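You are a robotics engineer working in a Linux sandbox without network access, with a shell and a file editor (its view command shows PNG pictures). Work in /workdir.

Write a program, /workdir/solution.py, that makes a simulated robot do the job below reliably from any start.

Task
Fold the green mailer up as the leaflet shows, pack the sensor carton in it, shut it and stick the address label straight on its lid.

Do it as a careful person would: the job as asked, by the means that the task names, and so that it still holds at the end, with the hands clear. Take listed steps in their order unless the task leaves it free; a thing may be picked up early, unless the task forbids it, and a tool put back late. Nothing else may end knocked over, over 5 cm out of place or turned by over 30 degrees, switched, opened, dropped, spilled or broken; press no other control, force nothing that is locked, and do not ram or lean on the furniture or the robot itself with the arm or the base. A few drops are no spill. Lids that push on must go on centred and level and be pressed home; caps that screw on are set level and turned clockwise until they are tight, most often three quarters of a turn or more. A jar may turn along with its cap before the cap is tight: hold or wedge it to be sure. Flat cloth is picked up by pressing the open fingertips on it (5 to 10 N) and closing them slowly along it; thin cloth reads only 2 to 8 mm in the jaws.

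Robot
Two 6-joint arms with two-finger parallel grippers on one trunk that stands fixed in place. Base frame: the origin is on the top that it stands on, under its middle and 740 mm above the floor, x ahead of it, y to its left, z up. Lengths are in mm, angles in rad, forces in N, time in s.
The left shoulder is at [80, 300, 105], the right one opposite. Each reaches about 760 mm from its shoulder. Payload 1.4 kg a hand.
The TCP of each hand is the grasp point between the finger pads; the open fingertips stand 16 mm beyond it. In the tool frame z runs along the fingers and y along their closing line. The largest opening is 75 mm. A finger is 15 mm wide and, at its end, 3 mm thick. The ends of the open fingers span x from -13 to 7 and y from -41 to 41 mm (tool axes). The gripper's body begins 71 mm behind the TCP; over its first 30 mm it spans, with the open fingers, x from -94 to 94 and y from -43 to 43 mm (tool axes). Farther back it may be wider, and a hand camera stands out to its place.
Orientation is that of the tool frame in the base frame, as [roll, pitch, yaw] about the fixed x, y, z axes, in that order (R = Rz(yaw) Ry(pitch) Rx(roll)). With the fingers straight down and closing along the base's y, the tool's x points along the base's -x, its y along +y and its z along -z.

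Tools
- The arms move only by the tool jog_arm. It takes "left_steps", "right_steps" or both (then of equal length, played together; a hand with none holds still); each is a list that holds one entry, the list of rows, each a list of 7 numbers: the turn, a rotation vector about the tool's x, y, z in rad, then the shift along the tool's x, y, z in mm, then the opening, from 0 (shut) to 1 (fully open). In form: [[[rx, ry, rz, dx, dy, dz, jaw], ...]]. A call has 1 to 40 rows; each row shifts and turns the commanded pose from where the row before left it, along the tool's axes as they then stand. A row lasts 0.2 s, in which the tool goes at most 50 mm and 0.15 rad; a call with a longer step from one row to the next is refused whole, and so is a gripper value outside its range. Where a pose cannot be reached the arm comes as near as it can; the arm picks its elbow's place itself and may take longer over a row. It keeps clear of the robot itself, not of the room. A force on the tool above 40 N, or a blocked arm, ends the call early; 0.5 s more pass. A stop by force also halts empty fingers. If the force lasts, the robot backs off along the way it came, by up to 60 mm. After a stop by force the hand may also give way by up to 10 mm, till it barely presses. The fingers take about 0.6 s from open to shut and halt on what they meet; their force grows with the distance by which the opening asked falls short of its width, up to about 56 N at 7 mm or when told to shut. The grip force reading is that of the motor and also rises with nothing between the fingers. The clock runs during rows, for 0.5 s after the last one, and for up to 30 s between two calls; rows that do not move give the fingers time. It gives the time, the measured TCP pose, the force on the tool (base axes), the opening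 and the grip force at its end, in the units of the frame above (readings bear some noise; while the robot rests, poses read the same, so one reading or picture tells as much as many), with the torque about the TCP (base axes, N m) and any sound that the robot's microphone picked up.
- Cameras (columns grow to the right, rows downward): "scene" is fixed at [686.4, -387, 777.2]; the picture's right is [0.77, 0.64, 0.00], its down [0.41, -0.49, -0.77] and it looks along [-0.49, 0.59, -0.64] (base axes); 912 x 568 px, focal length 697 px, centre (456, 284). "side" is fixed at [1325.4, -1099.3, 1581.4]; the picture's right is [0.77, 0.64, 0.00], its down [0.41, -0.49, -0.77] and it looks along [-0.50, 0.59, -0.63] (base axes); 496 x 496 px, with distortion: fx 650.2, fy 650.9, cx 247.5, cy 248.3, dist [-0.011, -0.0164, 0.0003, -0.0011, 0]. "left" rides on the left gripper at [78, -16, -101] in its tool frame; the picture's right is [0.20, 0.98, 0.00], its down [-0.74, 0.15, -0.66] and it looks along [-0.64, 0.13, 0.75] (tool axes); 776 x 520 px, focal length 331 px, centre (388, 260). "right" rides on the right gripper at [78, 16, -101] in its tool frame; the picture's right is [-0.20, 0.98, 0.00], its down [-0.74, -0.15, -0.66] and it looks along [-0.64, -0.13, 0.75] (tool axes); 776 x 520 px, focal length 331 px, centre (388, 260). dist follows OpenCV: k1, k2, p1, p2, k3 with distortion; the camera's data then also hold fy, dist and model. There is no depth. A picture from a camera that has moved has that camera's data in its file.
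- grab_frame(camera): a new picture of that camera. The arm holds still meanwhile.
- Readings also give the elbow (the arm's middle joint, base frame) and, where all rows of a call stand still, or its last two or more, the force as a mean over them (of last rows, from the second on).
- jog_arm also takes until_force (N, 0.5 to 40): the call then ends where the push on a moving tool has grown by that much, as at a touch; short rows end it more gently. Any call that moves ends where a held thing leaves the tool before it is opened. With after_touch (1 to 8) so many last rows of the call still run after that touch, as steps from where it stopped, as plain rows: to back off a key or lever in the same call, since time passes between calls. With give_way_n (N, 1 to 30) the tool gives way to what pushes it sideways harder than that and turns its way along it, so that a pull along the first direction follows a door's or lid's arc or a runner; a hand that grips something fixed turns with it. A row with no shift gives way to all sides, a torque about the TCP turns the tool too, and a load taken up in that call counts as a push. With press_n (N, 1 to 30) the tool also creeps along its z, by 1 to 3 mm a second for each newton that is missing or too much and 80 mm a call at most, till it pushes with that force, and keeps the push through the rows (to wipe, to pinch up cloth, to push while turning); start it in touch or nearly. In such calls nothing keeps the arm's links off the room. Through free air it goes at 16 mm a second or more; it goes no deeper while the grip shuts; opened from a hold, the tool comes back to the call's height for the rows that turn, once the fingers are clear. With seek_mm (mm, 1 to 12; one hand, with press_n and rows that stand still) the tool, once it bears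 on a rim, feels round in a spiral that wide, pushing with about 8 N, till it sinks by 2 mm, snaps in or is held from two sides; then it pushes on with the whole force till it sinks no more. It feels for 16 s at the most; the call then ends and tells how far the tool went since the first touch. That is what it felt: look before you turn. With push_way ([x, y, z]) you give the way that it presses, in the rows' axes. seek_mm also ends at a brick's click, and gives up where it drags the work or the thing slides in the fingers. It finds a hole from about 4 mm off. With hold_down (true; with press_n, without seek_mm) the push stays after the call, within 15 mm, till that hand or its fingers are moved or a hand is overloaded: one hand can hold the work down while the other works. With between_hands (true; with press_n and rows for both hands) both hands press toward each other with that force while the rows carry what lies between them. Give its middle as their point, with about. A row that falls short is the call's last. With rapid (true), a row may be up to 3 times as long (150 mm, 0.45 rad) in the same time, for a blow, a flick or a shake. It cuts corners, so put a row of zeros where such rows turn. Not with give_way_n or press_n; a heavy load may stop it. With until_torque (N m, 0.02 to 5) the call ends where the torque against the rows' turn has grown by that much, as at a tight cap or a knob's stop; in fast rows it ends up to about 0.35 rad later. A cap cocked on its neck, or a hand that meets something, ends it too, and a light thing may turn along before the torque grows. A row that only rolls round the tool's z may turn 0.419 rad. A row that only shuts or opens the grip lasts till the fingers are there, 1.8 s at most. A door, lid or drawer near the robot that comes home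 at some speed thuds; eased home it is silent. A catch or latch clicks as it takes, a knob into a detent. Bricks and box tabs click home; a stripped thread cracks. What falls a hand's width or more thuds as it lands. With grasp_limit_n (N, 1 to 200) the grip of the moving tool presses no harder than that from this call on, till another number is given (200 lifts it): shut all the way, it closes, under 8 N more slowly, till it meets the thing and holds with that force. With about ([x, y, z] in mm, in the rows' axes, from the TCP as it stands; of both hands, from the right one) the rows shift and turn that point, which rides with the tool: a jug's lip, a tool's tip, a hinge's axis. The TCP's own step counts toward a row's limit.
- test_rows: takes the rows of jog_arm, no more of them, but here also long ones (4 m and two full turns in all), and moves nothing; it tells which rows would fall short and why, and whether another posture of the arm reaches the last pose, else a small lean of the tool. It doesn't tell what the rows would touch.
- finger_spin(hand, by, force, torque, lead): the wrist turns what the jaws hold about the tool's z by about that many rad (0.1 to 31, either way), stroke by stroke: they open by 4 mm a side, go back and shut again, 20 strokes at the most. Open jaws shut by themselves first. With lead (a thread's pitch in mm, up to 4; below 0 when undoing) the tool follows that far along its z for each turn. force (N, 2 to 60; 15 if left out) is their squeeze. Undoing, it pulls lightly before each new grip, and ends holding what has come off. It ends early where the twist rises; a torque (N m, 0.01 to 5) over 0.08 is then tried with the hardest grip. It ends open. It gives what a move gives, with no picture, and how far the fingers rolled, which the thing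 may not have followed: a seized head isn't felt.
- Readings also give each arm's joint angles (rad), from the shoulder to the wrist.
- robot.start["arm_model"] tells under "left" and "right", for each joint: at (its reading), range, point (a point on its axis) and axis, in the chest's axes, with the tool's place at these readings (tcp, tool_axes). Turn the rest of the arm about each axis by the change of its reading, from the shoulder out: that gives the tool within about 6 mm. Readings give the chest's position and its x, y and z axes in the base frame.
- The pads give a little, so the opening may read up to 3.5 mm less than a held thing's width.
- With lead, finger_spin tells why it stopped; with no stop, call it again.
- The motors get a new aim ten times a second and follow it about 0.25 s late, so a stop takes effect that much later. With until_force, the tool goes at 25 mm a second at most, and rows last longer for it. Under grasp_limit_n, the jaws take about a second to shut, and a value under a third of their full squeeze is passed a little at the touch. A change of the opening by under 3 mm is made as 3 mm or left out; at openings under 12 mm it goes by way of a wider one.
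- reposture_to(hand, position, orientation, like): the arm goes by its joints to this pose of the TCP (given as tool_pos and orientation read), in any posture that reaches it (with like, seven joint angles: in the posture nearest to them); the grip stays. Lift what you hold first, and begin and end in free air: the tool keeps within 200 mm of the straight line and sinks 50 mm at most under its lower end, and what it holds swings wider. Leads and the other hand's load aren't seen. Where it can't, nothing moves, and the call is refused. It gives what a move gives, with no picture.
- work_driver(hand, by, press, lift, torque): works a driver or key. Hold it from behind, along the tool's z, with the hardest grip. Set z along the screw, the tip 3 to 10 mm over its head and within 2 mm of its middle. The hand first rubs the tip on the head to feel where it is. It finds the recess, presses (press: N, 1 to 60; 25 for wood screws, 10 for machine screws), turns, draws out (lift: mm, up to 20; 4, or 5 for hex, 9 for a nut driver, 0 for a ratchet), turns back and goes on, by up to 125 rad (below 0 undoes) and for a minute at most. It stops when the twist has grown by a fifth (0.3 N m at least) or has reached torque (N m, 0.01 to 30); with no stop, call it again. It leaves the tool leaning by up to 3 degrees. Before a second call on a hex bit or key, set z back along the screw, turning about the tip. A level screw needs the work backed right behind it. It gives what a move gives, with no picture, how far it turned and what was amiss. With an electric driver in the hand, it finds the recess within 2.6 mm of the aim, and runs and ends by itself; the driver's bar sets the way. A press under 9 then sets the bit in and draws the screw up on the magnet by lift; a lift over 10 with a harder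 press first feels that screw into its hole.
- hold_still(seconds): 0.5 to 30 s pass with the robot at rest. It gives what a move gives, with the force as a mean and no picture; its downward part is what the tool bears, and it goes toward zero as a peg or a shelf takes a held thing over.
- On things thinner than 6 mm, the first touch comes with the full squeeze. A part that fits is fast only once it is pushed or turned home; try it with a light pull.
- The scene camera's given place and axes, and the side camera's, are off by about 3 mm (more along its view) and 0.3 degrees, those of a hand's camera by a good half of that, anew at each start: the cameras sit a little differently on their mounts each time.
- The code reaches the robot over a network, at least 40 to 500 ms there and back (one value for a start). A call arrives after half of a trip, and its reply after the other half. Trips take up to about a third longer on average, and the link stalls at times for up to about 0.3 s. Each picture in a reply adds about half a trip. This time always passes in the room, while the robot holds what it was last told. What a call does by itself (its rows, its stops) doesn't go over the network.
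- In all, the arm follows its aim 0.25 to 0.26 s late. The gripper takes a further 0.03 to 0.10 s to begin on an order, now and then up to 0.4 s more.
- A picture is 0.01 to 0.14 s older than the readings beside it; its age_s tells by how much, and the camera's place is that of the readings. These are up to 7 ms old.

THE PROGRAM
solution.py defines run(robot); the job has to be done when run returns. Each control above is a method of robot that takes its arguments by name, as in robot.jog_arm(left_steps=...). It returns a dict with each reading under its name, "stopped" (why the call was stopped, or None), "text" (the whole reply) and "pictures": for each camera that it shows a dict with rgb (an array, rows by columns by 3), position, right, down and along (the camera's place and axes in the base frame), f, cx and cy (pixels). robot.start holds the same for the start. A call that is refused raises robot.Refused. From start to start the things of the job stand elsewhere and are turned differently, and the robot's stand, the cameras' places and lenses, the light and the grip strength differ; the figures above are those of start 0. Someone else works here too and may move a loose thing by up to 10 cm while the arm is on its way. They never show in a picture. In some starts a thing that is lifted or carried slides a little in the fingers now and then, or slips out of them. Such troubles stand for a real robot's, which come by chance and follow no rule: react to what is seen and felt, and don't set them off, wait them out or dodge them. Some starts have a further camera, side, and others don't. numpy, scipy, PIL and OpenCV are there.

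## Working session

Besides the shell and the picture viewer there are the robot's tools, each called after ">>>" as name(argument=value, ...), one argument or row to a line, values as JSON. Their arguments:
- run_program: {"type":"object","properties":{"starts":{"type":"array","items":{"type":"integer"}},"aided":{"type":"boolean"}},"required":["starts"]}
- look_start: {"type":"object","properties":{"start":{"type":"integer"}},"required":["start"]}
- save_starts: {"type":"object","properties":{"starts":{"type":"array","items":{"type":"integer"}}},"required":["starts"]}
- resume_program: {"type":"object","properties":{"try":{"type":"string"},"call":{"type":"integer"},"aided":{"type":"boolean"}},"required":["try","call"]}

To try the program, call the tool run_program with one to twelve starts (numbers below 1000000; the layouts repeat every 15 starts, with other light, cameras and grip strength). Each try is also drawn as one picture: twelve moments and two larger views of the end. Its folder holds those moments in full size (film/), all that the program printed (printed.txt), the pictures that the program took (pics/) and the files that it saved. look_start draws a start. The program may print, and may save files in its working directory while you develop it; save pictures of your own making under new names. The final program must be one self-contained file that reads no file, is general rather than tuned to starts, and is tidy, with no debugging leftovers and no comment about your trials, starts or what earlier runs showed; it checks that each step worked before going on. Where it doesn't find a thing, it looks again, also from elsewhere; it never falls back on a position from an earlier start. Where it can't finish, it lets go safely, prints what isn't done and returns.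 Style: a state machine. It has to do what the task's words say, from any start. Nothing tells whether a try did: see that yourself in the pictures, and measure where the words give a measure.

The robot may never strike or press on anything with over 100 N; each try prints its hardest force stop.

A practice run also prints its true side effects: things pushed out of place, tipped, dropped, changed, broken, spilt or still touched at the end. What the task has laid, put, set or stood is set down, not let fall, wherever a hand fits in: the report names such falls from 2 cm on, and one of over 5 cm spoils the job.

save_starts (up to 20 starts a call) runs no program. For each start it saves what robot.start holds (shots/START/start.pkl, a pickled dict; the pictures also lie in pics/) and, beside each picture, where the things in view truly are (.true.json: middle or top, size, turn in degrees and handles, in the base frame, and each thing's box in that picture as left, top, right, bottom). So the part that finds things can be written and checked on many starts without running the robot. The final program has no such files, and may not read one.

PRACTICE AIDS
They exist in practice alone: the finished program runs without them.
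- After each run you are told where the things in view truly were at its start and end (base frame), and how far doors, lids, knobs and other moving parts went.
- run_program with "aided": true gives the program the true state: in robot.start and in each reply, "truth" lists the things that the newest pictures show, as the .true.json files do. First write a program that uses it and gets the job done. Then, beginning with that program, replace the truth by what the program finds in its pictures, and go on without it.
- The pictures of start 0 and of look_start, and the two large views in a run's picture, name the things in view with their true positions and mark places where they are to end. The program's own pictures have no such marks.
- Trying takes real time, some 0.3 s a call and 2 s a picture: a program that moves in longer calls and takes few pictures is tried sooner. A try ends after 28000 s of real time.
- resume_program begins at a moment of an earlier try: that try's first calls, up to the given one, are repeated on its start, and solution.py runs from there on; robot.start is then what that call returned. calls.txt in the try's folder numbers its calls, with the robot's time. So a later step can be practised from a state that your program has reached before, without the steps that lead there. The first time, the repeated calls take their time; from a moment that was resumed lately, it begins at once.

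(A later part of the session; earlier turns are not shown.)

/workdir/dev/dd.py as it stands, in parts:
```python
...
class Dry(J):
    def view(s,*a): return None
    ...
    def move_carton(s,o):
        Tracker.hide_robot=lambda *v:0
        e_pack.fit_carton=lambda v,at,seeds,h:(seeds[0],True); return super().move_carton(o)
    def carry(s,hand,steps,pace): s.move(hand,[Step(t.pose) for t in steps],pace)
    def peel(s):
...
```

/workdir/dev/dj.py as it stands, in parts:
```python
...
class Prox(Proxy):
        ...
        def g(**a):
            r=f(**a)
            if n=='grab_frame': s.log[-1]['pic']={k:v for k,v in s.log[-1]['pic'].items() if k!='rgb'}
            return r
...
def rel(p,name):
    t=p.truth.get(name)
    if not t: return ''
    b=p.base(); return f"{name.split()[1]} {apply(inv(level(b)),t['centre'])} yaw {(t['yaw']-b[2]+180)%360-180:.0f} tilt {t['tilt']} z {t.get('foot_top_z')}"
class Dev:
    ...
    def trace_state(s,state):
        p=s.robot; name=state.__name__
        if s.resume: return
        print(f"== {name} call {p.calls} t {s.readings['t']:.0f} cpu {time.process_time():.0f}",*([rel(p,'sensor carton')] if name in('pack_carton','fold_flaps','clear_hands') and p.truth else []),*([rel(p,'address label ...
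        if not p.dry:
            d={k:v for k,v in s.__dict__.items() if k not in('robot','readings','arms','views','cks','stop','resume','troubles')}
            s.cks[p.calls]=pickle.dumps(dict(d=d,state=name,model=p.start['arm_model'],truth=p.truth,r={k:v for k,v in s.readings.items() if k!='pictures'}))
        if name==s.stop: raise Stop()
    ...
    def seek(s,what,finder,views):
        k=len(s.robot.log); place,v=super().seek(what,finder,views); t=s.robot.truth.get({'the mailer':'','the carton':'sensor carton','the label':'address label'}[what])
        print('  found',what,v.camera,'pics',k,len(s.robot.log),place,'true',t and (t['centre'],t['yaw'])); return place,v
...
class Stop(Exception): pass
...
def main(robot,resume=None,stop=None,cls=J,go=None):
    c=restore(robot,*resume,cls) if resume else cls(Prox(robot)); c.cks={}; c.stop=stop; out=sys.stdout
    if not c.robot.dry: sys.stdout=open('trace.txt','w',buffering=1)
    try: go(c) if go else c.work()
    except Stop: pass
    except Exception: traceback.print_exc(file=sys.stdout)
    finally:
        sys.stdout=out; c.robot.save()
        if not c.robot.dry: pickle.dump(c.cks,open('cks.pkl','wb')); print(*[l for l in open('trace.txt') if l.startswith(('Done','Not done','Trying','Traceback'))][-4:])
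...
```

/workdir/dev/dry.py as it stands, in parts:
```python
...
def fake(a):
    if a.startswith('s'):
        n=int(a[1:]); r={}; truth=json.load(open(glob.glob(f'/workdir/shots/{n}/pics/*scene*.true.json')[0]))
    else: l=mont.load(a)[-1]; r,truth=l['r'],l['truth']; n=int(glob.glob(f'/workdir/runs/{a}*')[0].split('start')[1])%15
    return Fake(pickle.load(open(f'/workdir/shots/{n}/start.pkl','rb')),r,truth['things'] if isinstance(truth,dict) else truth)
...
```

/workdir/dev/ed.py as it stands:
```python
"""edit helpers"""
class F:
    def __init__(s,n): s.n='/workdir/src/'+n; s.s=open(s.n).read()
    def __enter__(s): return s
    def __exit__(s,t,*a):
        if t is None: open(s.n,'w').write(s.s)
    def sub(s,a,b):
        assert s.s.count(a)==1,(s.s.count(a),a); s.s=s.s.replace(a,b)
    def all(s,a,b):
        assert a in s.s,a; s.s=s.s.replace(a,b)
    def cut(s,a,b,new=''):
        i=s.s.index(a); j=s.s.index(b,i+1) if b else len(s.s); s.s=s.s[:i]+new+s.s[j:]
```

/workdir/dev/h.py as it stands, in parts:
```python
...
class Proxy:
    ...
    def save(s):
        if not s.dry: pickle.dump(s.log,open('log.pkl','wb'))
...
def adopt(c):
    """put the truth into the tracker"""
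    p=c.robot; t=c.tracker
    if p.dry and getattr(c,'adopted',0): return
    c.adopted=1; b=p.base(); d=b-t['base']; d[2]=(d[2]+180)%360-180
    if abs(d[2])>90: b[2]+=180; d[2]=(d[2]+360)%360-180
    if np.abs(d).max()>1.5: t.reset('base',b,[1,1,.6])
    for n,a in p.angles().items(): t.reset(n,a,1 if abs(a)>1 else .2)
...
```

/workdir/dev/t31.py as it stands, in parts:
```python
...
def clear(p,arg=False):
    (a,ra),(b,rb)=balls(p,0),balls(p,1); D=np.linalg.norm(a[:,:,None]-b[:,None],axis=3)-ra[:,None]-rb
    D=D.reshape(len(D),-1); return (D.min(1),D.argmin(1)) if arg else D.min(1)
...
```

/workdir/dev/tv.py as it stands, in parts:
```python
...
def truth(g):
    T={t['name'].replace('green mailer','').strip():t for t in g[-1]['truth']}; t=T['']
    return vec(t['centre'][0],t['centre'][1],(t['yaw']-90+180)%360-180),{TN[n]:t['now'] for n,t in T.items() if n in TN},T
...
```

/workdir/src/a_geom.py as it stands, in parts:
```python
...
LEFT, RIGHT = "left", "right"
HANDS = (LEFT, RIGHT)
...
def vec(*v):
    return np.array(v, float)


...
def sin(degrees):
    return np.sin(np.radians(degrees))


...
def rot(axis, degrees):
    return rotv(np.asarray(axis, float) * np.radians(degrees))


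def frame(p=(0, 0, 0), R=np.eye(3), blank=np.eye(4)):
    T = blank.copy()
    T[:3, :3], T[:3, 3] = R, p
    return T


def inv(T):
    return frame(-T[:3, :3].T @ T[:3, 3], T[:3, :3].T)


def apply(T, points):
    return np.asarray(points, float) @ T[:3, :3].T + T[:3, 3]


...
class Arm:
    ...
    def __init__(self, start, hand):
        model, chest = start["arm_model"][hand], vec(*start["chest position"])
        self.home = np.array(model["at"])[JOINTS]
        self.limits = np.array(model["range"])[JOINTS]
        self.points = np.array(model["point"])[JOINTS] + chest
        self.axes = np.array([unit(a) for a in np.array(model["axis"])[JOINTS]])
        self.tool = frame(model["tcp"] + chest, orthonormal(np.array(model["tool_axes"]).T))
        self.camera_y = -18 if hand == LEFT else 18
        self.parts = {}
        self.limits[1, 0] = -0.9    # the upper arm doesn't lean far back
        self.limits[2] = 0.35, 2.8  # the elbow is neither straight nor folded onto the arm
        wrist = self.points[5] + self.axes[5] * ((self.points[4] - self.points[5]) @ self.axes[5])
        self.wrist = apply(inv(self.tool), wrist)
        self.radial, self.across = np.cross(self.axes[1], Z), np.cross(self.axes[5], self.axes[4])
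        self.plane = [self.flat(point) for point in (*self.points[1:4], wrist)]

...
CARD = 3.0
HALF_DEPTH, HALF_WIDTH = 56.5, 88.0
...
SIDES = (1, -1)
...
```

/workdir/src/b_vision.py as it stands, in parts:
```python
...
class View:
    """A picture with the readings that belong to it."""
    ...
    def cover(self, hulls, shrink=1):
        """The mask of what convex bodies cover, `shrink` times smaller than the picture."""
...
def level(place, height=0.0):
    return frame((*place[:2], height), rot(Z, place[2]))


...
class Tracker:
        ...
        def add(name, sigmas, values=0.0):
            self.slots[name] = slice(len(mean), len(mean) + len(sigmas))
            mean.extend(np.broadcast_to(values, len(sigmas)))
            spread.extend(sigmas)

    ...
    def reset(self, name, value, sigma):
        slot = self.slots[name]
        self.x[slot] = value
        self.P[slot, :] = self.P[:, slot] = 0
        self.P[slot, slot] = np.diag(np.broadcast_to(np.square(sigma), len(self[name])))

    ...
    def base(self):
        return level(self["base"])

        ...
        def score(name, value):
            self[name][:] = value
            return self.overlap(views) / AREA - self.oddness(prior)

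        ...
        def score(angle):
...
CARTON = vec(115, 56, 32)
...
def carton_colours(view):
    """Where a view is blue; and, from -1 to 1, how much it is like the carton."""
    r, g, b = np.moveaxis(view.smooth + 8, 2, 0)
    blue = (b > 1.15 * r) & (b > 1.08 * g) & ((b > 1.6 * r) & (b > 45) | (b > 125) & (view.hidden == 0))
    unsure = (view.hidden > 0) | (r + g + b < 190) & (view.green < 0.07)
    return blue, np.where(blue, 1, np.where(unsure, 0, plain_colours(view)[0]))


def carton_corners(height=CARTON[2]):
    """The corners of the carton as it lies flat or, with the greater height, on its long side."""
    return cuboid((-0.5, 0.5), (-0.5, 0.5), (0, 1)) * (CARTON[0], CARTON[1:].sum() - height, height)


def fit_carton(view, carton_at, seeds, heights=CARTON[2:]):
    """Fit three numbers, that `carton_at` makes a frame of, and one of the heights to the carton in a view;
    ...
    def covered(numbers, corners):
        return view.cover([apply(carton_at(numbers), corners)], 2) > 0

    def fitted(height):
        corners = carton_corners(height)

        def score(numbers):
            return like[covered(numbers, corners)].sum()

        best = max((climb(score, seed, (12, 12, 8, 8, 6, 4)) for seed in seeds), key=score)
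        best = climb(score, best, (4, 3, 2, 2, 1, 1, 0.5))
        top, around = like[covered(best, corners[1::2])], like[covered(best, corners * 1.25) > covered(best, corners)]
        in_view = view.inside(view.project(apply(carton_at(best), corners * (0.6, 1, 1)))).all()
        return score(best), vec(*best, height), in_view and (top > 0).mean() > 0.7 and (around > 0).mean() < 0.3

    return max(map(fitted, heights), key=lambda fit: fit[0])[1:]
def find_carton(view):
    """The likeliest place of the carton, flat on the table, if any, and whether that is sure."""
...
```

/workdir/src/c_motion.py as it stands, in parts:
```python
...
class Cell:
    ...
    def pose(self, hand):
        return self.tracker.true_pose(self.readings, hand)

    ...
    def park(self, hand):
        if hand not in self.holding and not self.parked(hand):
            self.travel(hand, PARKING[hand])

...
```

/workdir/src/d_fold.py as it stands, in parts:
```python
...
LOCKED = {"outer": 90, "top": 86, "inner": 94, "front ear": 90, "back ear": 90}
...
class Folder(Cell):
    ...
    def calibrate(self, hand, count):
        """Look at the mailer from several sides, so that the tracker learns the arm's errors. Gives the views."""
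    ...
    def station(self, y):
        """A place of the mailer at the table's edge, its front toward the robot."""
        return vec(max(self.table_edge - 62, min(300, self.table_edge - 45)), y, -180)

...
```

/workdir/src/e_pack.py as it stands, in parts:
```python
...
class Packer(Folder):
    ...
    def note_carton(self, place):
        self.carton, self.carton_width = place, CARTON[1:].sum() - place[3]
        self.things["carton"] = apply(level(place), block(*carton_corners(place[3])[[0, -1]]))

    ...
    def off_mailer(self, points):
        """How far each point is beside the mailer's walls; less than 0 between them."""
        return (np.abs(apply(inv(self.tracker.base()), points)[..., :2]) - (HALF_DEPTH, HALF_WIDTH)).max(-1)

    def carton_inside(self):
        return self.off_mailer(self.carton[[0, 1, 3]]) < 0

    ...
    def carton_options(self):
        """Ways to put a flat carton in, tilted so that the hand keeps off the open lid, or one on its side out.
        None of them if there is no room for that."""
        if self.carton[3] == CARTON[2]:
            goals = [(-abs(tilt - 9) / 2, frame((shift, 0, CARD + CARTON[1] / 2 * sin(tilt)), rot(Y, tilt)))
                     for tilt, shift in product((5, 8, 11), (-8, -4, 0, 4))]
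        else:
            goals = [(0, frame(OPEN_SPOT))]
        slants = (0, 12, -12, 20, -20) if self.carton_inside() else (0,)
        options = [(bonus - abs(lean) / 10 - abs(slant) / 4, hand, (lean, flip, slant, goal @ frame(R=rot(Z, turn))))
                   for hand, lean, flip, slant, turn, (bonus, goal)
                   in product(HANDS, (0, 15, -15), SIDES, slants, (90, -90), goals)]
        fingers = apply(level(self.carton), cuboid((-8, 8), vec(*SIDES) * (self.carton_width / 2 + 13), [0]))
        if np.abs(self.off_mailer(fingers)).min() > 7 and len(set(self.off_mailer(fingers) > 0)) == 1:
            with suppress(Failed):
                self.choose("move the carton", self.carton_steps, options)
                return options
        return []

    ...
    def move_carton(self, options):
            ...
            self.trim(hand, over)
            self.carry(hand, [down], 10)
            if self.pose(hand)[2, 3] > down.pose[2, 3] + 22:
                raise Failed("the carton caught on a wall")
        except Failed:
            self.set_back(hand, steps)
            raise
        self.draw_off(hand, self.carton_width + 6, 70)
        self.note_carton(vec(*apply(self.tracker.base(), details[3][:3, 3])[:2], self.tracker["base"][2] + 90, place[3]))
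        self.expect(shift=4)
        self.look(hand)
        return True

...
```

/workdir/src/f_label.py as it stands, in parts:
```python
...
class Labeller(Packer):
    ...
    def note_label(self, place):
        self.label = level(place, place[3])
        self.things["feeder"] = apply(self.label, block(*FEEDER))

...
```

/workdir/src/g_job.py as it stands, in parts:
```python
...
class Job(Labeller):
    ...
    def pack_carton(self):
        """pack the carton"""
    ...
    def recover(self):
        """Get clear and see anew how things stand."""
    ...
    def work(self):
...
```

```bash
cd /workdir/dev; export OMP_NUM_THREADS=1; sed -i 's/    def carry(s,hand,steps,pace): s.move(hand,\[Step(t.pose) for t in steps\],pace)/    def carry(s,hand,steps,pace): steps and s.move(hand,[Step(t.pose) for t in steps],pace)/' dd.py; grep -n -A14 'def station\|def stands_at\|def carry_to\|def take(' ../src/d_fold.py | head -90; tail -5 /tmp/dd_0.txt; grep -A8 'room.*move the carton' /tmp/dd_0.txt | head -20
```

```text
338:    def station(self, y):
339-        """A place of the mailer at the table's edge, its front toward the robot."""
340-        return vec(max(self.table_edge - 62, min(300, self.table_edge - 45)), y, -180)
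341-
342-    def aside(self, side, more=0):
343-        """The station for work on one side: the nearer the table's edge, the farther from the working arm."""
344-        return vec(self.table_edge - 62, side * (50 + more + 2 * max(0, 380 - self.table_edge)), -180)
345-
346:    def stands_at(self, place, tolerances):
347-        return (np.abs(self.tracker["base"] - place) < tolerances).all()
348-
349-    def release(self):
350-        if self.holding:
351-            super().release()
352-            self.expect({"front": min(80, self.tracker.angle("front"))}, 5, 4)
353-
354:    def take(self, hand, place):
355-        """Grip the front wall, bring the mailer to a place and hold it down there."""
356-        self.release()
357-        rest, side = self.tracker.angle("front"), 1 if hand == RIGHT else -1
358-        start = self.tracker["base"].copy()
359-        stages = [self.posed({"front": 89}, start + (place - start) * t) for t in np.linspace(0, 1, 5)]
360-
361-        def steps_of(grip):
362-            return [*self.scoop_steps("front", grip, rest),
363-                    *(self.grip_step("front", grip, frames) for frames in stages[::2])]
364-
365-        options = [(lean + v / 2, hand, (((HALF_DEPTH + WALL - 17, side * v), side * lean, -side),))
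366-                   for lean, v in product((30, 37, 44), (38, 46))]
367-        _, (grip,) = self.approach("take the mailer", steps_of, options)
368-        self.scoop(hand, "front", grip, rest)
--
375:    def carry_to(self, place):
376-        """Slide the mailer to a place with the hand that holds it, and let go."""
377-        for hand in HANDS:
378-            self.park(hand)
379-        (hand, (unloaded, gap)), before = self.holding.popitem(), self.tracker.base()
380-        self.expect(shift=5, place=place)
381-        self.play({hand: [(unloaded, 0), (self.tracker.base() @ inv(before) @ unloaded, 0)]}, 12)
382-        self.draw_off(hand, gap, 45)
383-        self.look(hand)
384-
385-    def fold_front(self, top, place):
386-        """Bend the front wall over to `top`, and take the mailer to a place on the way back."""
387-        rest, start = self.tracker.angle("front"), self.tracker["base"].copy()
388-        settled = max(rest, KEEPS * top)
389-
  close (([125,-120,89,32.]),True) 
Trying again to pack the carton: cannot access local variable 'hand' where it is not associated with a value.
== pack_carton call 257 t 0 cpu 57 carton [-327.1 -208.1   16. ] yaw 52 tilt 0 z [0.0, 32.0]
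Not done: could not pack the carton, nor do what comes after that.
robot s 662.0 cpu 57
   room 1 move the carton
     l (-15,1,0,array([[0.,1.,0.1,-4.],[-1.,0., . . . . . . . 4:rail/TU 0:rootB/FR
   room 1 move the carton
     l (-15,1,0,array([[0.,1.,0.1,-4.],[-1.,0., . . . . . . . 4:rail/TU 0:rootB/FR
  move the carton (-15,1,0,([[0.,1.,0.1,-4.],[-1.,0.,0.,0.],[-0.,-0.1,1.,6.9],[0.,0.,0., l [210.9 119.9  74. ] F[0. 0. 0.] gap 75.0/0 
  close (([125,-120,89,32.]),True) 
Trying again to pack the carton: cannot access local variable 'hand' where it is not associated with a value.
== pack_carton call 207 t 0 cpu 27 carton [-327.1 -208.1   16. ] yaw 52 tilt 0 z [0.0, 32.0]
   room 1 move the carton
     l (-15,1,0,array([[0.,1.,0.1,-4.],[-1.,0., . . . . . . . 4:rail/TU 0:rootB/FR
   room 1 move the carton
     l (-15,1,0,array([[0.,1.,0.1,-4.],[-1.,0., . . . . . . . 4:rail/TU 0:rootB/FR
  move the carton (-15,1,0,([[0.,1.,0.1,-4.],[-1.,0.,0.,0.],[-0.,-0.1,1.,6.9],[0.,0.,0., l [210.9 119.9  74. ] F[0. 0. 0.] gap 75.0/0 
  close (([125,-120,89,32.]),True) 
Trying again to pack the carton: cannot access local variable 'hand' where it is not associated with a value.
== pack_carton call 217 t 0 cpu 34 carton [-327.1 -208.1   16. ] yaw 52 tilt 0 z [0.0, 32.0]
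   room 1 move the carton
     l (-15,1,0,array([[0.,1.,0.1,-4.],[-1.,0., . . . . . . . 4:rail/TU 0:rootB/FR
   room 1 move the carton
     l (-15,1,0,array([[0.,1.,0.1,-4.],[-1.,0., . . . . . . . 4:rail/TU 0:rootB/FR
```

```bash
cd /workdir/dev; export OMP_NUM_THREADS=1; cat > t92.py <<'P'
"""dry plans for a carton anywhere"""
from dd import *
import io,contextlib
def fresh(n,edge):
    f=dry.fake(f's{n}'); c=Dry(Prox(f)); c.cks={}; c.table_edge=edge; c.floor=0
    c.note_label(vec(110,565,0,75)); c.tracker.reset('base',c.station(0),1)
    for side in SIDES:
        for k,a in LOCKED.items(): c.tracker.reset((k,side),a,1); c.tracker.fixed.add((k,side))
    for k,a in (('front',89),('back',90),('lid',-4)): c.tracker.reset(k,a,1)
    c.tracker.fixed|={'front','back'}; c.views=[None,None]
    for h in HANDS: c.park(h)
    return c
def trial(n,edge,place,rel=False):
    with contextlib.redirect_stdout(io.StringIO()) as o:
        c=fresh(n,edge)
        if rel: place=vec(*apply(c.tracker.base(),(*place[:2],0))[:2],place[2],place[3])
        c.note_carton(vec(*place)); t0=time.process_time()
        try: r=c.pack_carton().__name__
        except Failed as e: r='FAILED '+str(e)
    acts=[l.split()[1]+' '+l.split()[2] for l in o.getvalue().split('\n') if l.strip().startswith('room')]
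    print(edge,np.round(place),'off %.0f'%c.off_mailer(vec(*place[:2],0)),acts[-1:],r,'->',np.round(c.carton),'%.0fs'%(time.process_time()-t0),'SHORT'*('DRY short' in o.getvalue()),flush=True)
if __name__=='__main__':
    k=int(sys.argv[1]); R=np.random.default_rng(k)
    if k==0:
        for p in ((165,-185,112,32),(165,-185,112,56),(125,-120,89,32),(120,-90,90,32),(262,0,90,56),(262,0,90,32),(255,20,80,32)): trial(0,398,p)
        for p in ((0,0,90,56),(15,5,80,56),(-15,0,95,56),(35,0,90,32),(0,0,0,32)): trial(0,398,p,True)
    for i in range(16):
        e=R.choice([398,398,352]); trial(0,e,(R.uniform(100,e-62-48-45),R.uniform(-220,100),R.uniform(0,180),R.choice([32,56])))
P
(timeout 280 python3 t92.py 0 > /tmp/a.txt 2>&1 & timeout 280 python3 t92.py 1 > /tmp/b.txt 2>&1; wait); cat /tmp/a.txt /tmp/b.txt
```

```text
398 [ 165 -185  112   32] off 115 ['1 move'] check_carton -> [340.   0. -90.  32.] 2s 
398 [ 165 -185  112   56] off 115 ['8 draw'] pack_carton -> [ 210. -167.  112.   56.] 0s 
398 [ 125 -120   89   32] off 154 ['1 move'] check_carton -> [340.   0. -90.  32.] 2s 
398 [120 -90  90  32] off 160 ['1 move'] check_carton -> [340.   0. -90.  32.] 4s 
398 [262   0  90  56] off 18 ['19 draw'] pack_carton -> [214.   0.  90.  56.] 1s 
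398 [262   0  90  32] off 18 ['6 draw'] pack_carton -> [202. -28.  90.  32.] 3s 
398 [255  20  80  32] off 24 ['11 draw'] pack_carton -> [200. -22.  80.  32.] 4s 
398 [336.   0.  90.  56.] off -56 ['6 move'] pack_carton -> [176. -40. -90.  56.] 5s 
398 [321.  -5.  80.  56.] off -42 ['3 move'] pack_carton -> [176. -40. -90.  56.] 5s 
398 [351.   0.  95.  56.] off -42 ['5 move'] pack_carton -> [176. -40. -90.  56.] 2s 
398 [301.  -0.  90.  32.] off -22 ['7 draw'] check_carton -> [326.  -0.  90.  32.] 3s 
398 [336.   0.   0.  32.] off -56 ['-1 move'] check_carton -> [336.   0. -90.  32.] 15s 
352 [ 126. -207.    3.   56.] off 119 ['6 draw'] pack_carton -> [ 124. -159.    3.   56.] 2s 
398 [231. -26. 131.  56.] off 49 ['20 draw'] pack_carton -> [194. -58. 131.  56.] 1s 
398 [234.  41.   0.  56.] off 46 ['22 draw'] pack_carton -> [234.  -7.   0.  56.] 1s 
398 [105.  13.  32.  56.] off 175 ['21 draw'] pack_carton -> [130. -27.  32.  56.] 0s 
398 [ 177. -124.   76.   56.] off 102 ['17 draw'] pack_carton -> [ 131. -113.   76.   56.] 1s 
398 [118.  -5. 116.  32.] off 162 ['-1 move'] check_carton -> [344.   0. -90.  32.] 10s 
398 [155.  99. 177.  56.] off 125 ['15 draw'] pack_carton -> [152.  51. 177.  56.] 0s 
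398 [193.   0.  70.  56.] off 86 ['19 draw'] pack_carton -> [148.  17.  70.  56.] 1s 
352 [170. -52.  56.  32.] off 74 ['1 move'] check_carton -> [304.   0. -90.  32.] 6s 
398 [227.  79.  64.  32.] off 52 ['1 move'] check_carton -> [340.   0. -90.  32.] 2s 
352 [131. -30.  61.  56.] off 112 ['19 draw'] pack_carton -> [173. -53.  61.  56.] 1s 
352 [ 186. -147.  112.   32.] off 59 ['1 move'] check_carton -> [304.   0. -90.  32.] 2s 
398 [219.  32.  43.  32.] off 60 ['1 move'] check_carton -> [340.   0. -90.  32.] 4s 
352 [ 106. -112.   27.   56.] off 138 ['11 draw'] pack_carton -> [ 84. -70.  27.  56.] 0s 
352 [ 177. -146.    9.   32.] off 66 ['1 move'] check_carton -> [304.   0. -90.  32.] 2s 
398 [ 128. -191.  104.   32.] off 151 ['9 draw'] pack_carton -> [162. -85. 104.  32.] 9s 
398 [ 236. -174.  171.   56.] off 86 ['18 draw'] pack_carton -> [ 244. -126.  171.   56.] 0s 
398 [161.  45.  74.  32.] off 119 ['1 move'] check_carton -> [340.   0. -90.  32.] 3s 
398 [104.  21.  97.  56.] off 176 ['20 draw'] pack_carton -> [152.  27.  97.  56.] 0s 
352 [ 176. -123.   82.   32.] off 67 ['1 move'] check_carton -> [304.   0. -90.  32.] 3s 
352 [ 139. -155.   47.   32.] off 104 ['1 move'] check_carton -> [304.   0. -90.  32.] 2s 
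398 [140. -65. 177.  56.] off 139 ['24 draw'] pack_carton -> [143. -17. 177.  56.] 1s 
352 [170. -47.  50.  56.] off 73 ['20 draw'] pack_carton -> [134. -16.  50.  56.] 1s 
352 [194. -55.  21.  32.] off 49 ['1 move'] check_carton -> [304.   0. -90.  32.] 8s 
398 [211. -24. 165.  56.] off 68 ['20 draw'] pack_carton -> [199. -70. 165.  56.] 1s 
398 [176. -73.  11.  32.] off 104 ['1 move'] check_carton -> [340.   0. -90.  32.] 7s 
398 [222. -30.  47.  56.] off 58 ['20 draw'] pack_carton -> [187.   3.  47.  56.] 1s 
398 [173. -57. 136.  56.] off 107 ['20 draw'] pack_carton -> [206. -22. 136.  56.] 1s 
398 [217.  -1. 142.  32.] off 62 ['1 move'] check_carton -> [340.   0. -90.  32.] 6s 
352 [ 178. -159.   15.   32.] off 71 ['1 move'] check_carton -> [304.   0. -90.  32.] 2s 
398 [223.  60.  85.  56.] off 56 ['20 draw'] pack_carton -> [175.  65.  85.  56.] 1s 
398 [101. -13. 130.  32.] off 178 ['1 move'] check_carton -> [340.   0. -90.  32.] 5s 
```

```bash
cd /workdir/dev; cat pm.py; ls ../runs/079_start415/pics | grep png | tail -32 | tr '\n' ' '; ls ../runs/079_start412/pics | grep png | tail -14 | tr '\n' ' '; python3 - <<'P'
from PIL import Image
fs=['079_start415/pics/399_right','079_start415/pics/401_right','079_start415/pics/403_right','079_start415/pics/422_right','079_start415/pics/424_right','079_start412/pics/414_right']
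import os
W=Image.new('RGB',(1500,670))
for i,f in enumerate(fs):
    p=f'/workdir/runs/{f}.png'
    if os.path.exists(p): W.paste(Image.open(p).resize((500,335)),(i%3*500,i//3*335))
W.save('/workdir/v/m.png')
P
```

```text
"""pm.py run n... : montage of the program's pictures"""
import sys,glob,cv2,numpy as np,mont
d=mont.folder(sys.argv[1]); F=[glob.glob(f'{d}/pics/{int(n):03d}_*.png')[0] for n in sys.argv[2:]]
mont.mont([np.clip(255*(cv2.imread(f)/255.)**(1/1.4),0,255).astype(np.uint8) for f in F],3 if len(F)>4 else 2,500 if len(F)>4 else 700,'/workdir/v/m.png',[f.split('/')[-1][:-4] for f in F])
397_scene.png 399_right.png 401_right.png 403_right.png 404_scene.png 415_left.png 416_scene.png 419_right.png 420_scene.png 422_right.png 424_right.png 426_right.png 428_right.png 430_right.png 432_right.png 435_left.png 438_right.png 441_left.png 444_right.png 448_left.png 451_left.png 452_scene.png 455_right.png 456_scene.png 458_right.png 460_right.png 462_right.png 463_scene.png 467_left.png 468_scene.png 471_right.png 472_scene.png 429_right.png 430_scene.png 433_left.png 434_scene.png 437_right.png 438_scene.png 441_left.png 442_scene.png 445_right.png 446_scene.png 449_left.png 450_scene.png 453_right.png 454_scene.png 
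```

View /workdir/v/m.png

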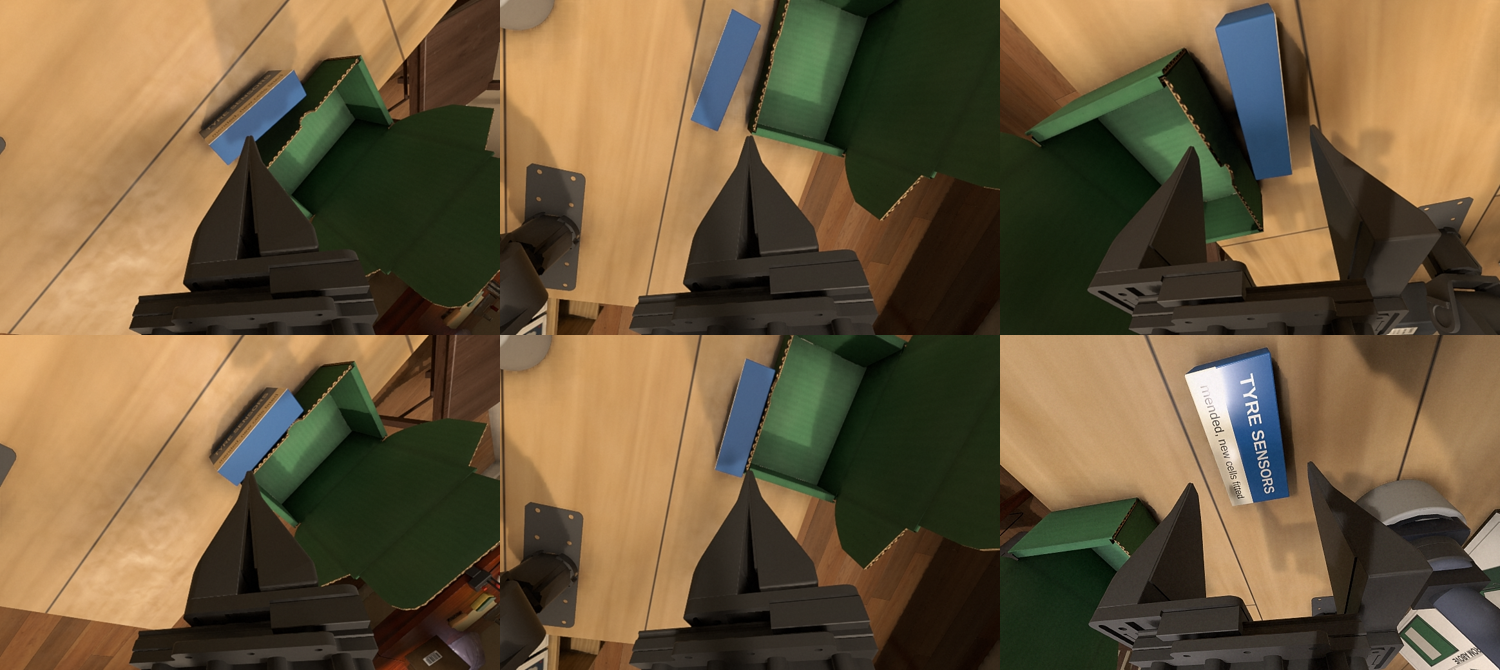

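```bash
cd /workdir/dev; export OMP_NUM_THREADS=1; cat > t93.py <<'P'
from h import *
import b_vision
from PIL import Image
def load(f):
    j=json.load(open(f+'.json')); cam=f.split('_')[-1]
    j['rgb']=np.array(Image.open(f+'.png').convert('RGB')); v=View(cam,j,None)
    return v
def both(v,place):
    like=carton_colours(v)[1][::2,::2]; out=[]
    for h in (32,56):
        p,s=fit_carton(v,level,[place[:3]],[h]); m=v.cover([apply(level(p),carton_corners(h))],2)>0
        _,aside,above=apply(inv(level(p)),v.pose[:3,3]); out.append(f'h{h} {like[m].sum():.0f} {p[:3].round()} {s} as {aside/above:.2f}')
    return ' | '.join(out)
if __name__=='__main__':
  for tag,fs in (('side',['415/399_right','415/401_right','415/403_right','415/422_right','415/424_right','415/426_right','415/460_right','412/426_scene','412/429_right']),('flat',['412/414_right','413/412_left','413/433_right','413/455_right','418/377_right','418/396_left','418/418_left'])):
    for f in fs:
        a,b=f.split('/'); p=f'/workdir/runs/079_start{a}/pics/{b}'
        if not os.path.exists(p+'.png'): print('no',f); continue
        v=load(p); pl,s=find_carton(v)
        print(tag,f,s,pl is not None and both(v,pl))
P
python3 t93.py
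```

```text
side 415/399_right False h32 963 [262. -22.  99.] False as 0.47 | h56 1260 [256. -22.  96.] False as 0.44
side 415/401_right True h32 2468 [253. -15.  84.] True as -0.01 | h56 2241 [244. -25.  84.] True as -0.03
side 415/403_right True h32 4276 [246. -25.  90.] True as 0.08 | h56 5237 [243. -28.  84.] True as 0.01
side 415/422_right False h32 1003 [281. -22.  94.] False as 0.42 | h56 1256 [273. -23.  89.] True as 0.38
side 415/424_right False h32 1601 [269. -14.  90.] False as 0.05 | h56 2079 [270. -23.  90.] True as 0.05
side 415/426_right True h32 1120 [271.  -9.  96.] True as -0.11 | h56 1788 [271. -21.  88.] True as -0.15
side 415/460_right True h32 1210 [278. -13.  80.] True as 0.08 | h56 1545 [276. -21.  90.] True as 0.12
side 412/426_scene True h32 209 [ 148. -212.  100.] True as -0.48 | h56 243 [ 153. -193.  108.] True as -0.58
side 412/429_right False False
flat 412/414_right True h32 6433 [ 146. -115.   93.] True as 0.13 | h56 4688 [ 143. -119.  104.] True as 0.19
flat 413/412_left True h32 6128 [ 123. -127.   88.] True as 0.11 | h56 4945 [ 117. -117.   73.] False as 0.24
flat 413/433_right True h32 6257 [196. -86.  87.] True as 0.09 | h56 4290 [193. -90.  97.] True as 0.14
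flat 413/455_right True h32 6219 [200. -81.  88.] True as 0.08 | h56 4201 [198. -91.  98.] True as 0.13
flat 418/377_right True h32 6596 [ 138. -119.   92.] True as 0.04 | h56 4193 [ 129. -120.   92.] True as -0.00
flat 418/396_left True h32 5873 [156. -59.  96.] True as 0.06 | h56 4256 [154. -49.  83.] True as 0.15
flat 418/418_left True h32 6206 [133. -61.  96.] True as 0.04 | h56 4151 [130. -57.  82.] True as 0.12
```

```bash
cd /workdir/dev; export OMP_NUM_THREADS=1; cat > t94.py <<'P'
from t93 import *
ims=[]
for f in ['415/401_right','415/403_right','415/424_right']:
    a,b=f.split('/'); v=load(f'/workdir/runs/079_start{a}/pics/{b}'); pl,s=find_carton(v)
    like=carton_colours(v)[1]; im=np.dstack([np.clip(-like,0,1)*200,np.clip(like,0,1)*200,0*like+40]).astype(np.uint8)
    for h,col in ((32,(255,255,255)),(56,(0,0,255))):
        p,s=fit_carton(v,level,[pl[:3]],[h]); m=v.cover([apply(level(p),carton_corners(h))])
        cv2.drawContours(im,cv2.findContours(m,0,1)[0],-1,col,1)
    ims.append(np.vstack([im[:300,200:650],v.rgb[:300,200:650]]))
Image.fromarray(np.hstack(ims)).save('/workdir/v/m.png')
P
python3 t94.py
```

```text
(no output)
```

View /workdir/v/m.png

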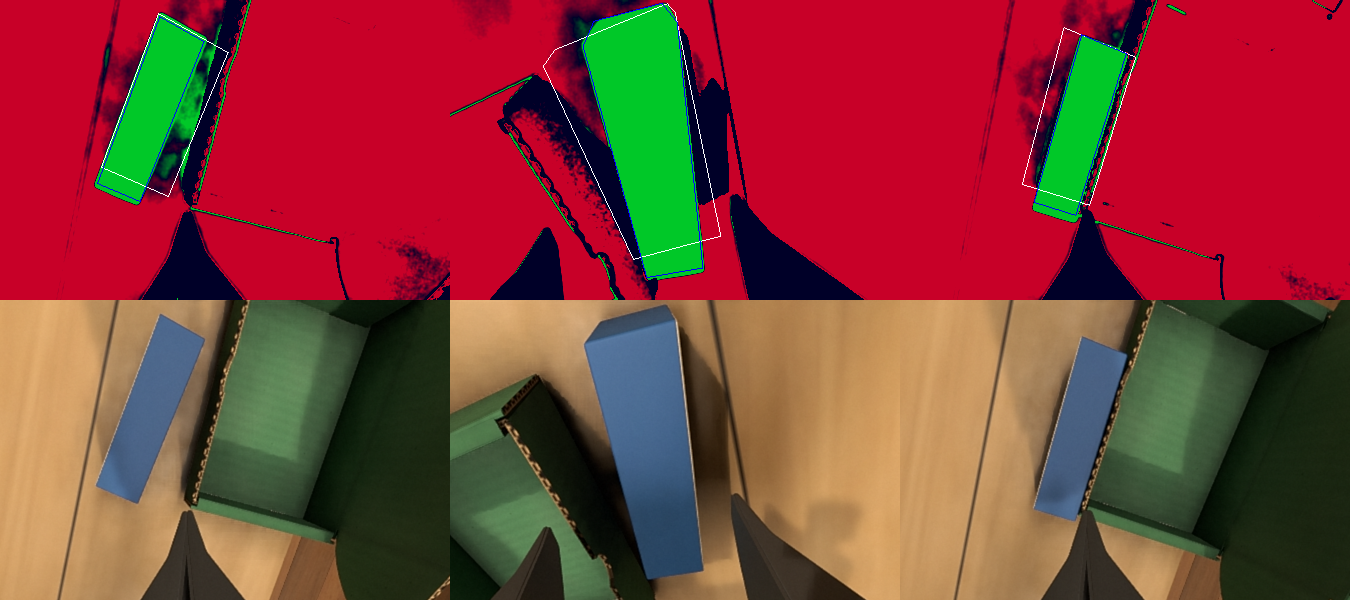

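```bash
cd /workdir/dev; export OMP_NUM_THREADS=1; cat > /tmp/e1.py <<'P'
from ed import *
with F('b_vision.py') as f:
    f.sub("""        return score(best), vec(*best, height), in_view and (top > 0).mean() > 0.7 and (around > 0).mean() < 0.3
""","""        gain = (like - 0.5 * (view.hidden[::2, ::2] == 0))[covered(best, corners)].sum()
        return gain, vec(*best, height), in_view and (top > 0).mean() > 0.7 and (around > 0).mean() < 0.3
""")
with F('e_pack.py') as f:
    f.sub("""        self.note_carton(vec(*apply(self.tracker.base(), details[3][:3, 3])[:2], self.tracker["base"][2] + 90, place[3]))
""","""        goal = self.tracker.base() @ details[3]
        self.note_carton(vec(*goal[:2, 3], self.tracker["base"][2] + 90, place[3]))
""")
    f.sub("""        if np.abs(self.off_mailer(fingers)).min() > 7 and len(set(self.off_mailer(fingers) > 0)) == 1:
""","""        if (self.off_mailer(fingers) > 7).all() or (self.off_mailer(fingers) < -7).all():
""")
P
PYTHONPATH=.:$PYTHONPATH python3 /tmp/e1.py
cat > t95.py <<'P'
from t93 import *
for tag,fs in (('side',['415/399_right','415/401_right','415/403_right','415/422_right','415/424_right','415/426_right','415/460_right','412/426_scene']),('flat',['412/414_right','413/412_left','413/433_right','413/455_right','418/377_right','418/396_left','418/418_left'])):
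    for f in fs:
        a,b=f.split('/'); v=load(f'/workdir/runs/079_start{a}/pics/{b}'); pl,s=find_carton(v)
        print(tag,f,fit_carton(v,level,[pl[:3]],CARTON[1:]))
# close-ups with a flat carton in all runs of the last two batches: pictures by a hand with open fingers
n=0
for d in sorted(glob.glob('/workdir/runs/07[89]_start*')):
    if d[-3:] in('412','415'): continue
    out=[]
    for p in sorted(glob.glob(d+'/pics/*_left.png')+glob.glob(d+'/pics/*_right.png')):
        k=int(os.path.basename(p)[:3])
        if not 250<k<480: continue
        j=json.load(open(p[:-4]+'.json'))
        if j['along'][2]>-.6 or not(60<j['position'][0]<300 and -260<j['position'][1]<40 and 130<j['position'][2]<230): continue
        v=load(p[:-4]); pl,s=find_carton(v)
        if not s: continue
        q,s=fit_carton(v,level,[pl[:3]],CARTON[1:]); _,aside,above=apply(inv(level(q)),v.pose[:3,3])
        if abs(aside)<.5*above: out.append(f'{k}:{q[3]:.0f}{"" if s else "?"}')
    print(d[-3:],*out,flush=True)
P
timeout 250 python3 t95.py; grep -n 'Carton\|carton' ../runs/079_start412/calls.txt | head -3; sed -n 378,420p ../runs/079_start412/calls.txt | cut -c1-110
```

```text
side 415/399_right (array([255.6, -22.2,  96. ,  56. ]), np.False_)
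side 415/401_right (array([244.1, -25.2,  84. ,  56. ]), np.True_)
side 415/403_right (array([242.8, -28.4,  83.5,  56. ]), np.True_)
side 415/422_right (array([272.7, -22.8,  89. ,  56. ]), np.True_)
side 415/424_right (array([270.5, -23.1,  89.5,  56. ]), np.True_)
side 415/426_right (array([271.4, -20.9,  88.5,  56. ]), np.True_)
side 415/460_right (array([276.3, -20.6,  90. ,  56. ]), np.True_)
side 412/426_scene (array([ 153.3, -193.3,  107.5,   56. ]), np.True_)
flat 412/414_right (array([ 146.3, -114.6,   93. ,   32. ]), np.True_)
flat 413/412_left (array([ 123.3, -127.4,   88. ,   32. ]), np.True_)
flat 413/433_right (array([196.2, -86.2,  87. ,  32. ]), np.True_)
flat 413/455_right (array([200. , -81.3,  88. ,  32. ]), np.True_)
flat 418/377_right (array([ 137.5, -119.4,   92.5,   32. ]), np.True_)
flat 418/396_left (array([156.4, -59.4,  96. ,  32. ]), np.True_)
flat 418/418_left (array([133.1, -61.2,  96. ,  32. ]), np.True_)
400
401 401:32 415:32
402 393:32
403 396:32
404
405
406 401:32
407 328:32 378:32
408
409
410 386:32
411 410:32
413 433:32 455:32
414 428:32
416 400:32 414:32
417
418 377:32 396:32 418:32
419 362:32
420
421 396:32 404:32
422 341:32 392:32
423
378 779.9 s jog_arm
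379 782.8 s jog_arm
380 785.0 s jog_arm
381 785.1 s grab_frame
382 785.2 s grab_frame
383 795.3 s jog_arm
384 800.5 s jog_arm
385 800.6 s grab_frame
386 808.2 s jog_arm
387 808.2 s grab_frame
388 808.4 s grab_frame
389 810.0 s jog_arm
390 810.8 s jog_arm
391 812.5 s jog_arm
392 814.3 s jog_arm
393 818.7 s jog_arm
394 824.7 s jog_arm
395 826.9 s jog_arm
396 832.8 s jog_arm
397 838.5 s jog_arm
398 838.6 s grab_frame
399 838.7 s grab_frame
400 843.6 s jog_arm
401 848.5 s jog_arm
402 848.6 s grab_frame
403 848.7 s grab_frame
404 855.0 s jog_arm
405 860.8 s jog_arm
406 860.8 s grab_frame
407 861.0 s grab_frame
408 865.9 s jog_arm
409 870.7 s jog_arm
410 870.8 s grab_frame
411 870.9 s grab_frame
412 877.9 s jog_arm
413 883.3 s jog_arm
414 883.3 s grab_frame
415 883.5 s grab_frame
416 888.2 s jog_arm
417 893.6 s jog_arm
418 893.7 s grab_frame
419 893.8 s grab_frame
420 900.7 s jog_arm
```

```bash
cd /workdir/dev; sed -n 420,440p ../runs/079_start412/calls.txt | cut -c1-110 | tr '\n' ';'; python3 pm.py 079_start412 415 418 419 426 429 430
```

```text
420 900.7 s jog_arm;421 906.4 s jog_arm;422 906.4 s grab_frame;423 906.5 s grab_frame;424 911.5 s jog_arm;425 916.5 s jog_arm;426 916.5 s grab_frame;427 916.7 s grab_frame;428 921.2 s jog_arm;Traceback (most recent call last):
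  File "/workdir/dev/pm.py", line 3, in <module>
    d=mont.folder(sys.argv[1]); F=[glob.glob(f'{d}/pics/{int(n):03d}_*.png')[0] for n in sys.argv[2:]]
                                   ~~~~~~~~~~~~~~~~~~~~~~~~~~~~~~~~~~~~~~~~~^^^
IndexError: list index out of range
```

View /workdir/v/m.png

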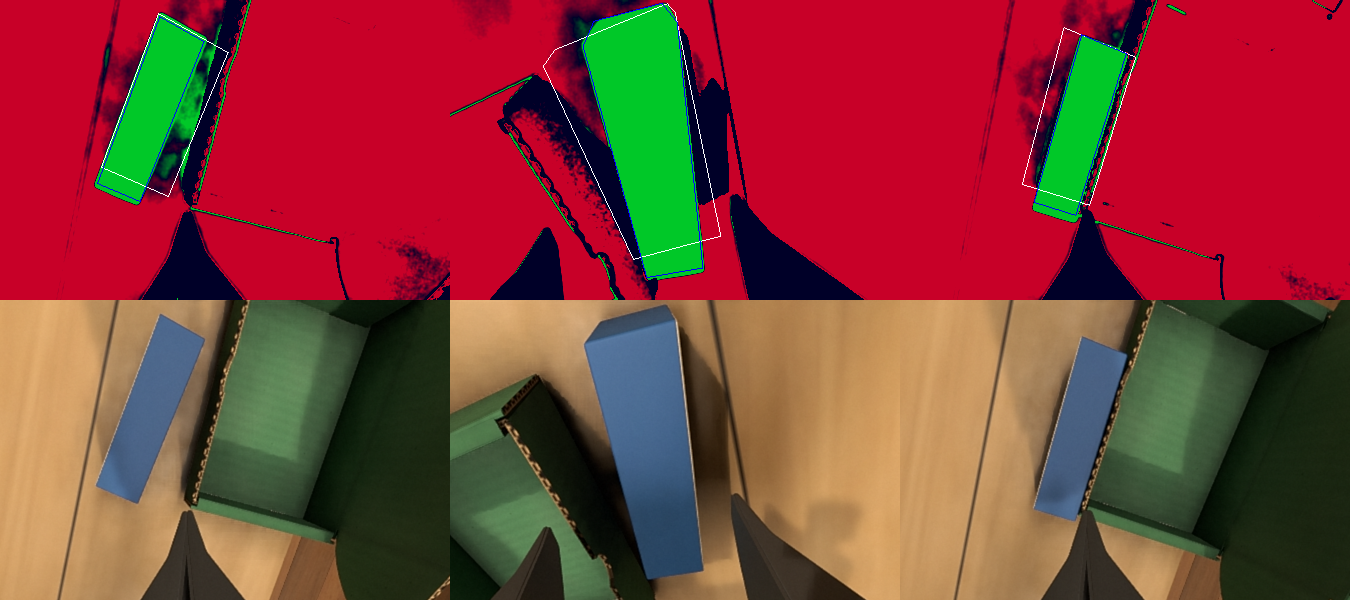

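```bash
cd /workdir/dev; export OMP_NUM_THREADS=1; cat > exp.py <<'P'
from dj import *
TRIALS=open('/workdir/dev/trial.txt').read().split()
def truth_place(p):
    t=p.truth['sensor carton']; return vec(*t['centre'][:2],t['yaw'],56 if t['foot_top_z'][1]>45 else 32)
def put(c,x,y,turn):
    """move the carton to a place in the mailer frame"""
    p=c.robot; c.riders.clear(); c.note_carton(c.seek('the carton',c.sight_carton,c.views)[0]); c.floor=0
    inside=abs(x)<40
    goals=[frame((x+d,y,CARD+CARTON[1]/2*sin(t)),rot(Y,t)) for t in (5,8,11,14) for d in (0,5)] if inside else [frame((x,y,0))]
    opts=[(-abs(l)/10-abs(s)/4,h,(l,f,s,g@frame(R=rot(Z,turn+k)))) for h,l,f,s,k,g in product(HANDS,(0,15,-15),SIDES,(0,12,-12) if c.carton_inside() else (0,),(0,180),goals)]
    c.move_carton(opts); print('PUT',rel(p,'sensor carton'))
class X(J):
    def trace_state(s,state):
        print(f"== {state.__name__} call {s.robot.calls} t {s.readings['t']:.0f}",rel(s.robot,'sensor carton'),'|',s.robot.base())
        if state.__name__=='fold_flaps': raise Stop()
    def survey(s): return s.pack_carton
def go(c):
    p=c.robot; c.view('scene'); adopt(c); c.table_edge=p.base()[0]+62; c.table_edge=min(c.table_edge,400)
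    for side in SIDES:
        for k,a in LOCKED.items(): c.tracker.reset((k,side),a,1); c.tracker.fixed.add((k,side))
    c.tracker.fixed|={'front','back'}; t=p.truth.get('address label')
    c.note_label(vec(*t['centre'][:2],t['yaw']-90,75) if t else vec(110,565,0,75)); c.note_carton(truth_place(p)); c.floor=0
    print('state',p.base(),c.carton,rel(p,'sensor carton')); c.calibrate(RIGHT,3); c.calibrate(LEFT,3)
    for name in TRIALS:
        print('TRIAL',name,time.strftime('%X'))
        try:
            if name=='inside': put(c,0,0,90)
            if name=='wall': put(c,HALF_DEPTH+c.carton_width/2+14,15,97)
            if name=='corner': put(c,HALF_DEPTH+c.carton_width/2+30,70,55)
        except Failed as e: print('put failed',e); c.recover()
        try: c.work()
        except Stop: pass
def run(robot):
    c=X(Prox(robot,pickle.load(open('/workdir/shots/7/start.pkl','rb'))['arm_model'],401)); c.cks={}; out=sys.stdout
    if not c.robot.dry: sys.stdout=open('trace.txt','w',buffering=1)
    try: go(c)
    except Exception: traceback.print_exc(file=sys.stdout)
    finally: sys.stdout=out; c.robot.save()
P
echo "inside wall" > trial.txt; grep -n "def note_label" -A6 ../src/f_label.py; python3 - <<'P'
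import pickle,glob,json,numpy as np
for n in (7,8):
    s=pickle.load(open(f'/workdir/shots/{n}/start.pkl','rb')); print(n,s['arm_model']['left'].keys() if isinstance(s['arm_model']['left'],dict) else type(s['arm_model']['left']),s['chest position'],json.dumps(s['arm_model']['left'])[:300])
P
grep -n "class Arm" -A22 ../src/a_geom.py; sed -n 401p ../runs/079_start412/calls.txt; cat ../runs/079_start412/pics/000_scene.json | head -c 600; python3 -c "import exp"
```

```text
19:    def note_label(self, place):
20-        self.label = level(place, place[3])
21-        self.things["feeder"] = apply(self.label, block(*FEEDER))
22-
23-    def pinching_label(self, label, lean, free, bend, rise, gap=0.0, back=0.0):
24-        """`free` mm of the label, up to the fingertips, rise from its plane; the fingers slope by `bend`."""
25-        along = vec(-cos(lean), sin(lean), 0)
7 dict_keys(['at', 'range', 'point', 'axis', 'slides', 'tcp', 'tool_axes']) [0.3, 0.1, 105.0] {"at": [0.00785, 0.44017, 0.0, 1.32156, 1.38876, 1.56678, 0.00698], "range": [[-2.58309, 3.01942], [-1.53589, 2.05949], [0.0, 0.0], [0.03491, 3.05433], [-1.53589, 1.53589], [0.03491, 3.10669], [-2.05949, 2.05949]], "point": [[60.0, 300.0, -40.9], [80.0, 299.8, 0.0], [80.0, 299.8, 0.0], [192.5, 298.9
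8 dict_keys(['at', 'range', 'point', 'axis', 'slides', 'tcp', 'tool_axes']) [-0.1, -0.1, 104.9] {"at": [0.00716, 0.44, 0.0, 1.32139, 1.39557, 1.56608, 0.00698], "range": [[-2.58309, 3.01942], [-1.53589, 2.05949], [0.0, 0.0], [0.03491, 3.05433], [-1.53589, 1.53589], [0.03491, 3.10669], [-2.05949, 2.05949]], "point": [[60.0, 300.0, -40.9], [80.0, 299.8, 0.0], [80.0, 299.8, 0.0], [192.5, 299.0, 2
110:class Arm:
111-    """Kinematics of one arm, in terms of its readings."""
112-
113-    def __init__(self, start, hand):
114-        model, chest = start["arm_model"][hand], vec(*start["chest position"])
115-        self.home = np.array(model["at"])[JOINTS]
116-        self.limits = np.array(model["range"])[JOINTS]
117-        self.points = np.array(model["point"])[JOINTS] + chest
118-        self.axes = np.array([unit(a) for a in np.array(model["axis"])[JOINTS]])
119-        self.tool = frame(model["tcp"] + chest, orthonormal(np.array(model["tool_axes"]).T))
120-        self.camera_y = -18 if hand == LEFT else 18
121-        self.parts = {}
122-        self.limits[1, 0] = -0.9    # the upper arm doesn't lean far back
123-        self.limits[2] = 0.35, 2.8  # the elbow is neither straight nor folded onto the arm
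124-        wrist = self.points[5] + self.axes[5] * ((self.points[4] - self.points[5]) @ self.axes[5])
125-        self.wrist = apply(inv(self.tool), wrist)
126-        self.radial, self.across = np.cross(self.axes[1], Z), np.cross(self.axes[5], self.axes[4])
127-        self.plane = [self.flat(point) for point in (*self.points[1:4], wrist)]
128-
129-    def chain(self, q):
130-        """The tool pose, and a point on and the direction of each joint's axis."""
131-        T, points, axes = np.eye(4), [], []
132-        for p, a, d in zip(self.points, self.axes, q - self.home):
401 848.5 s jog_arm
{"position": [430.3, 675.6, 906.4], "right": [-0.8892, 0.4576, 0.0], "down": [0.3732, 0.7251, -0.5788], "along": [-0.2648, -0.5146, -0.8155], "f": 618.0, "cx": 456.0, "cy": 284.0, "age_s": 0.07}
```

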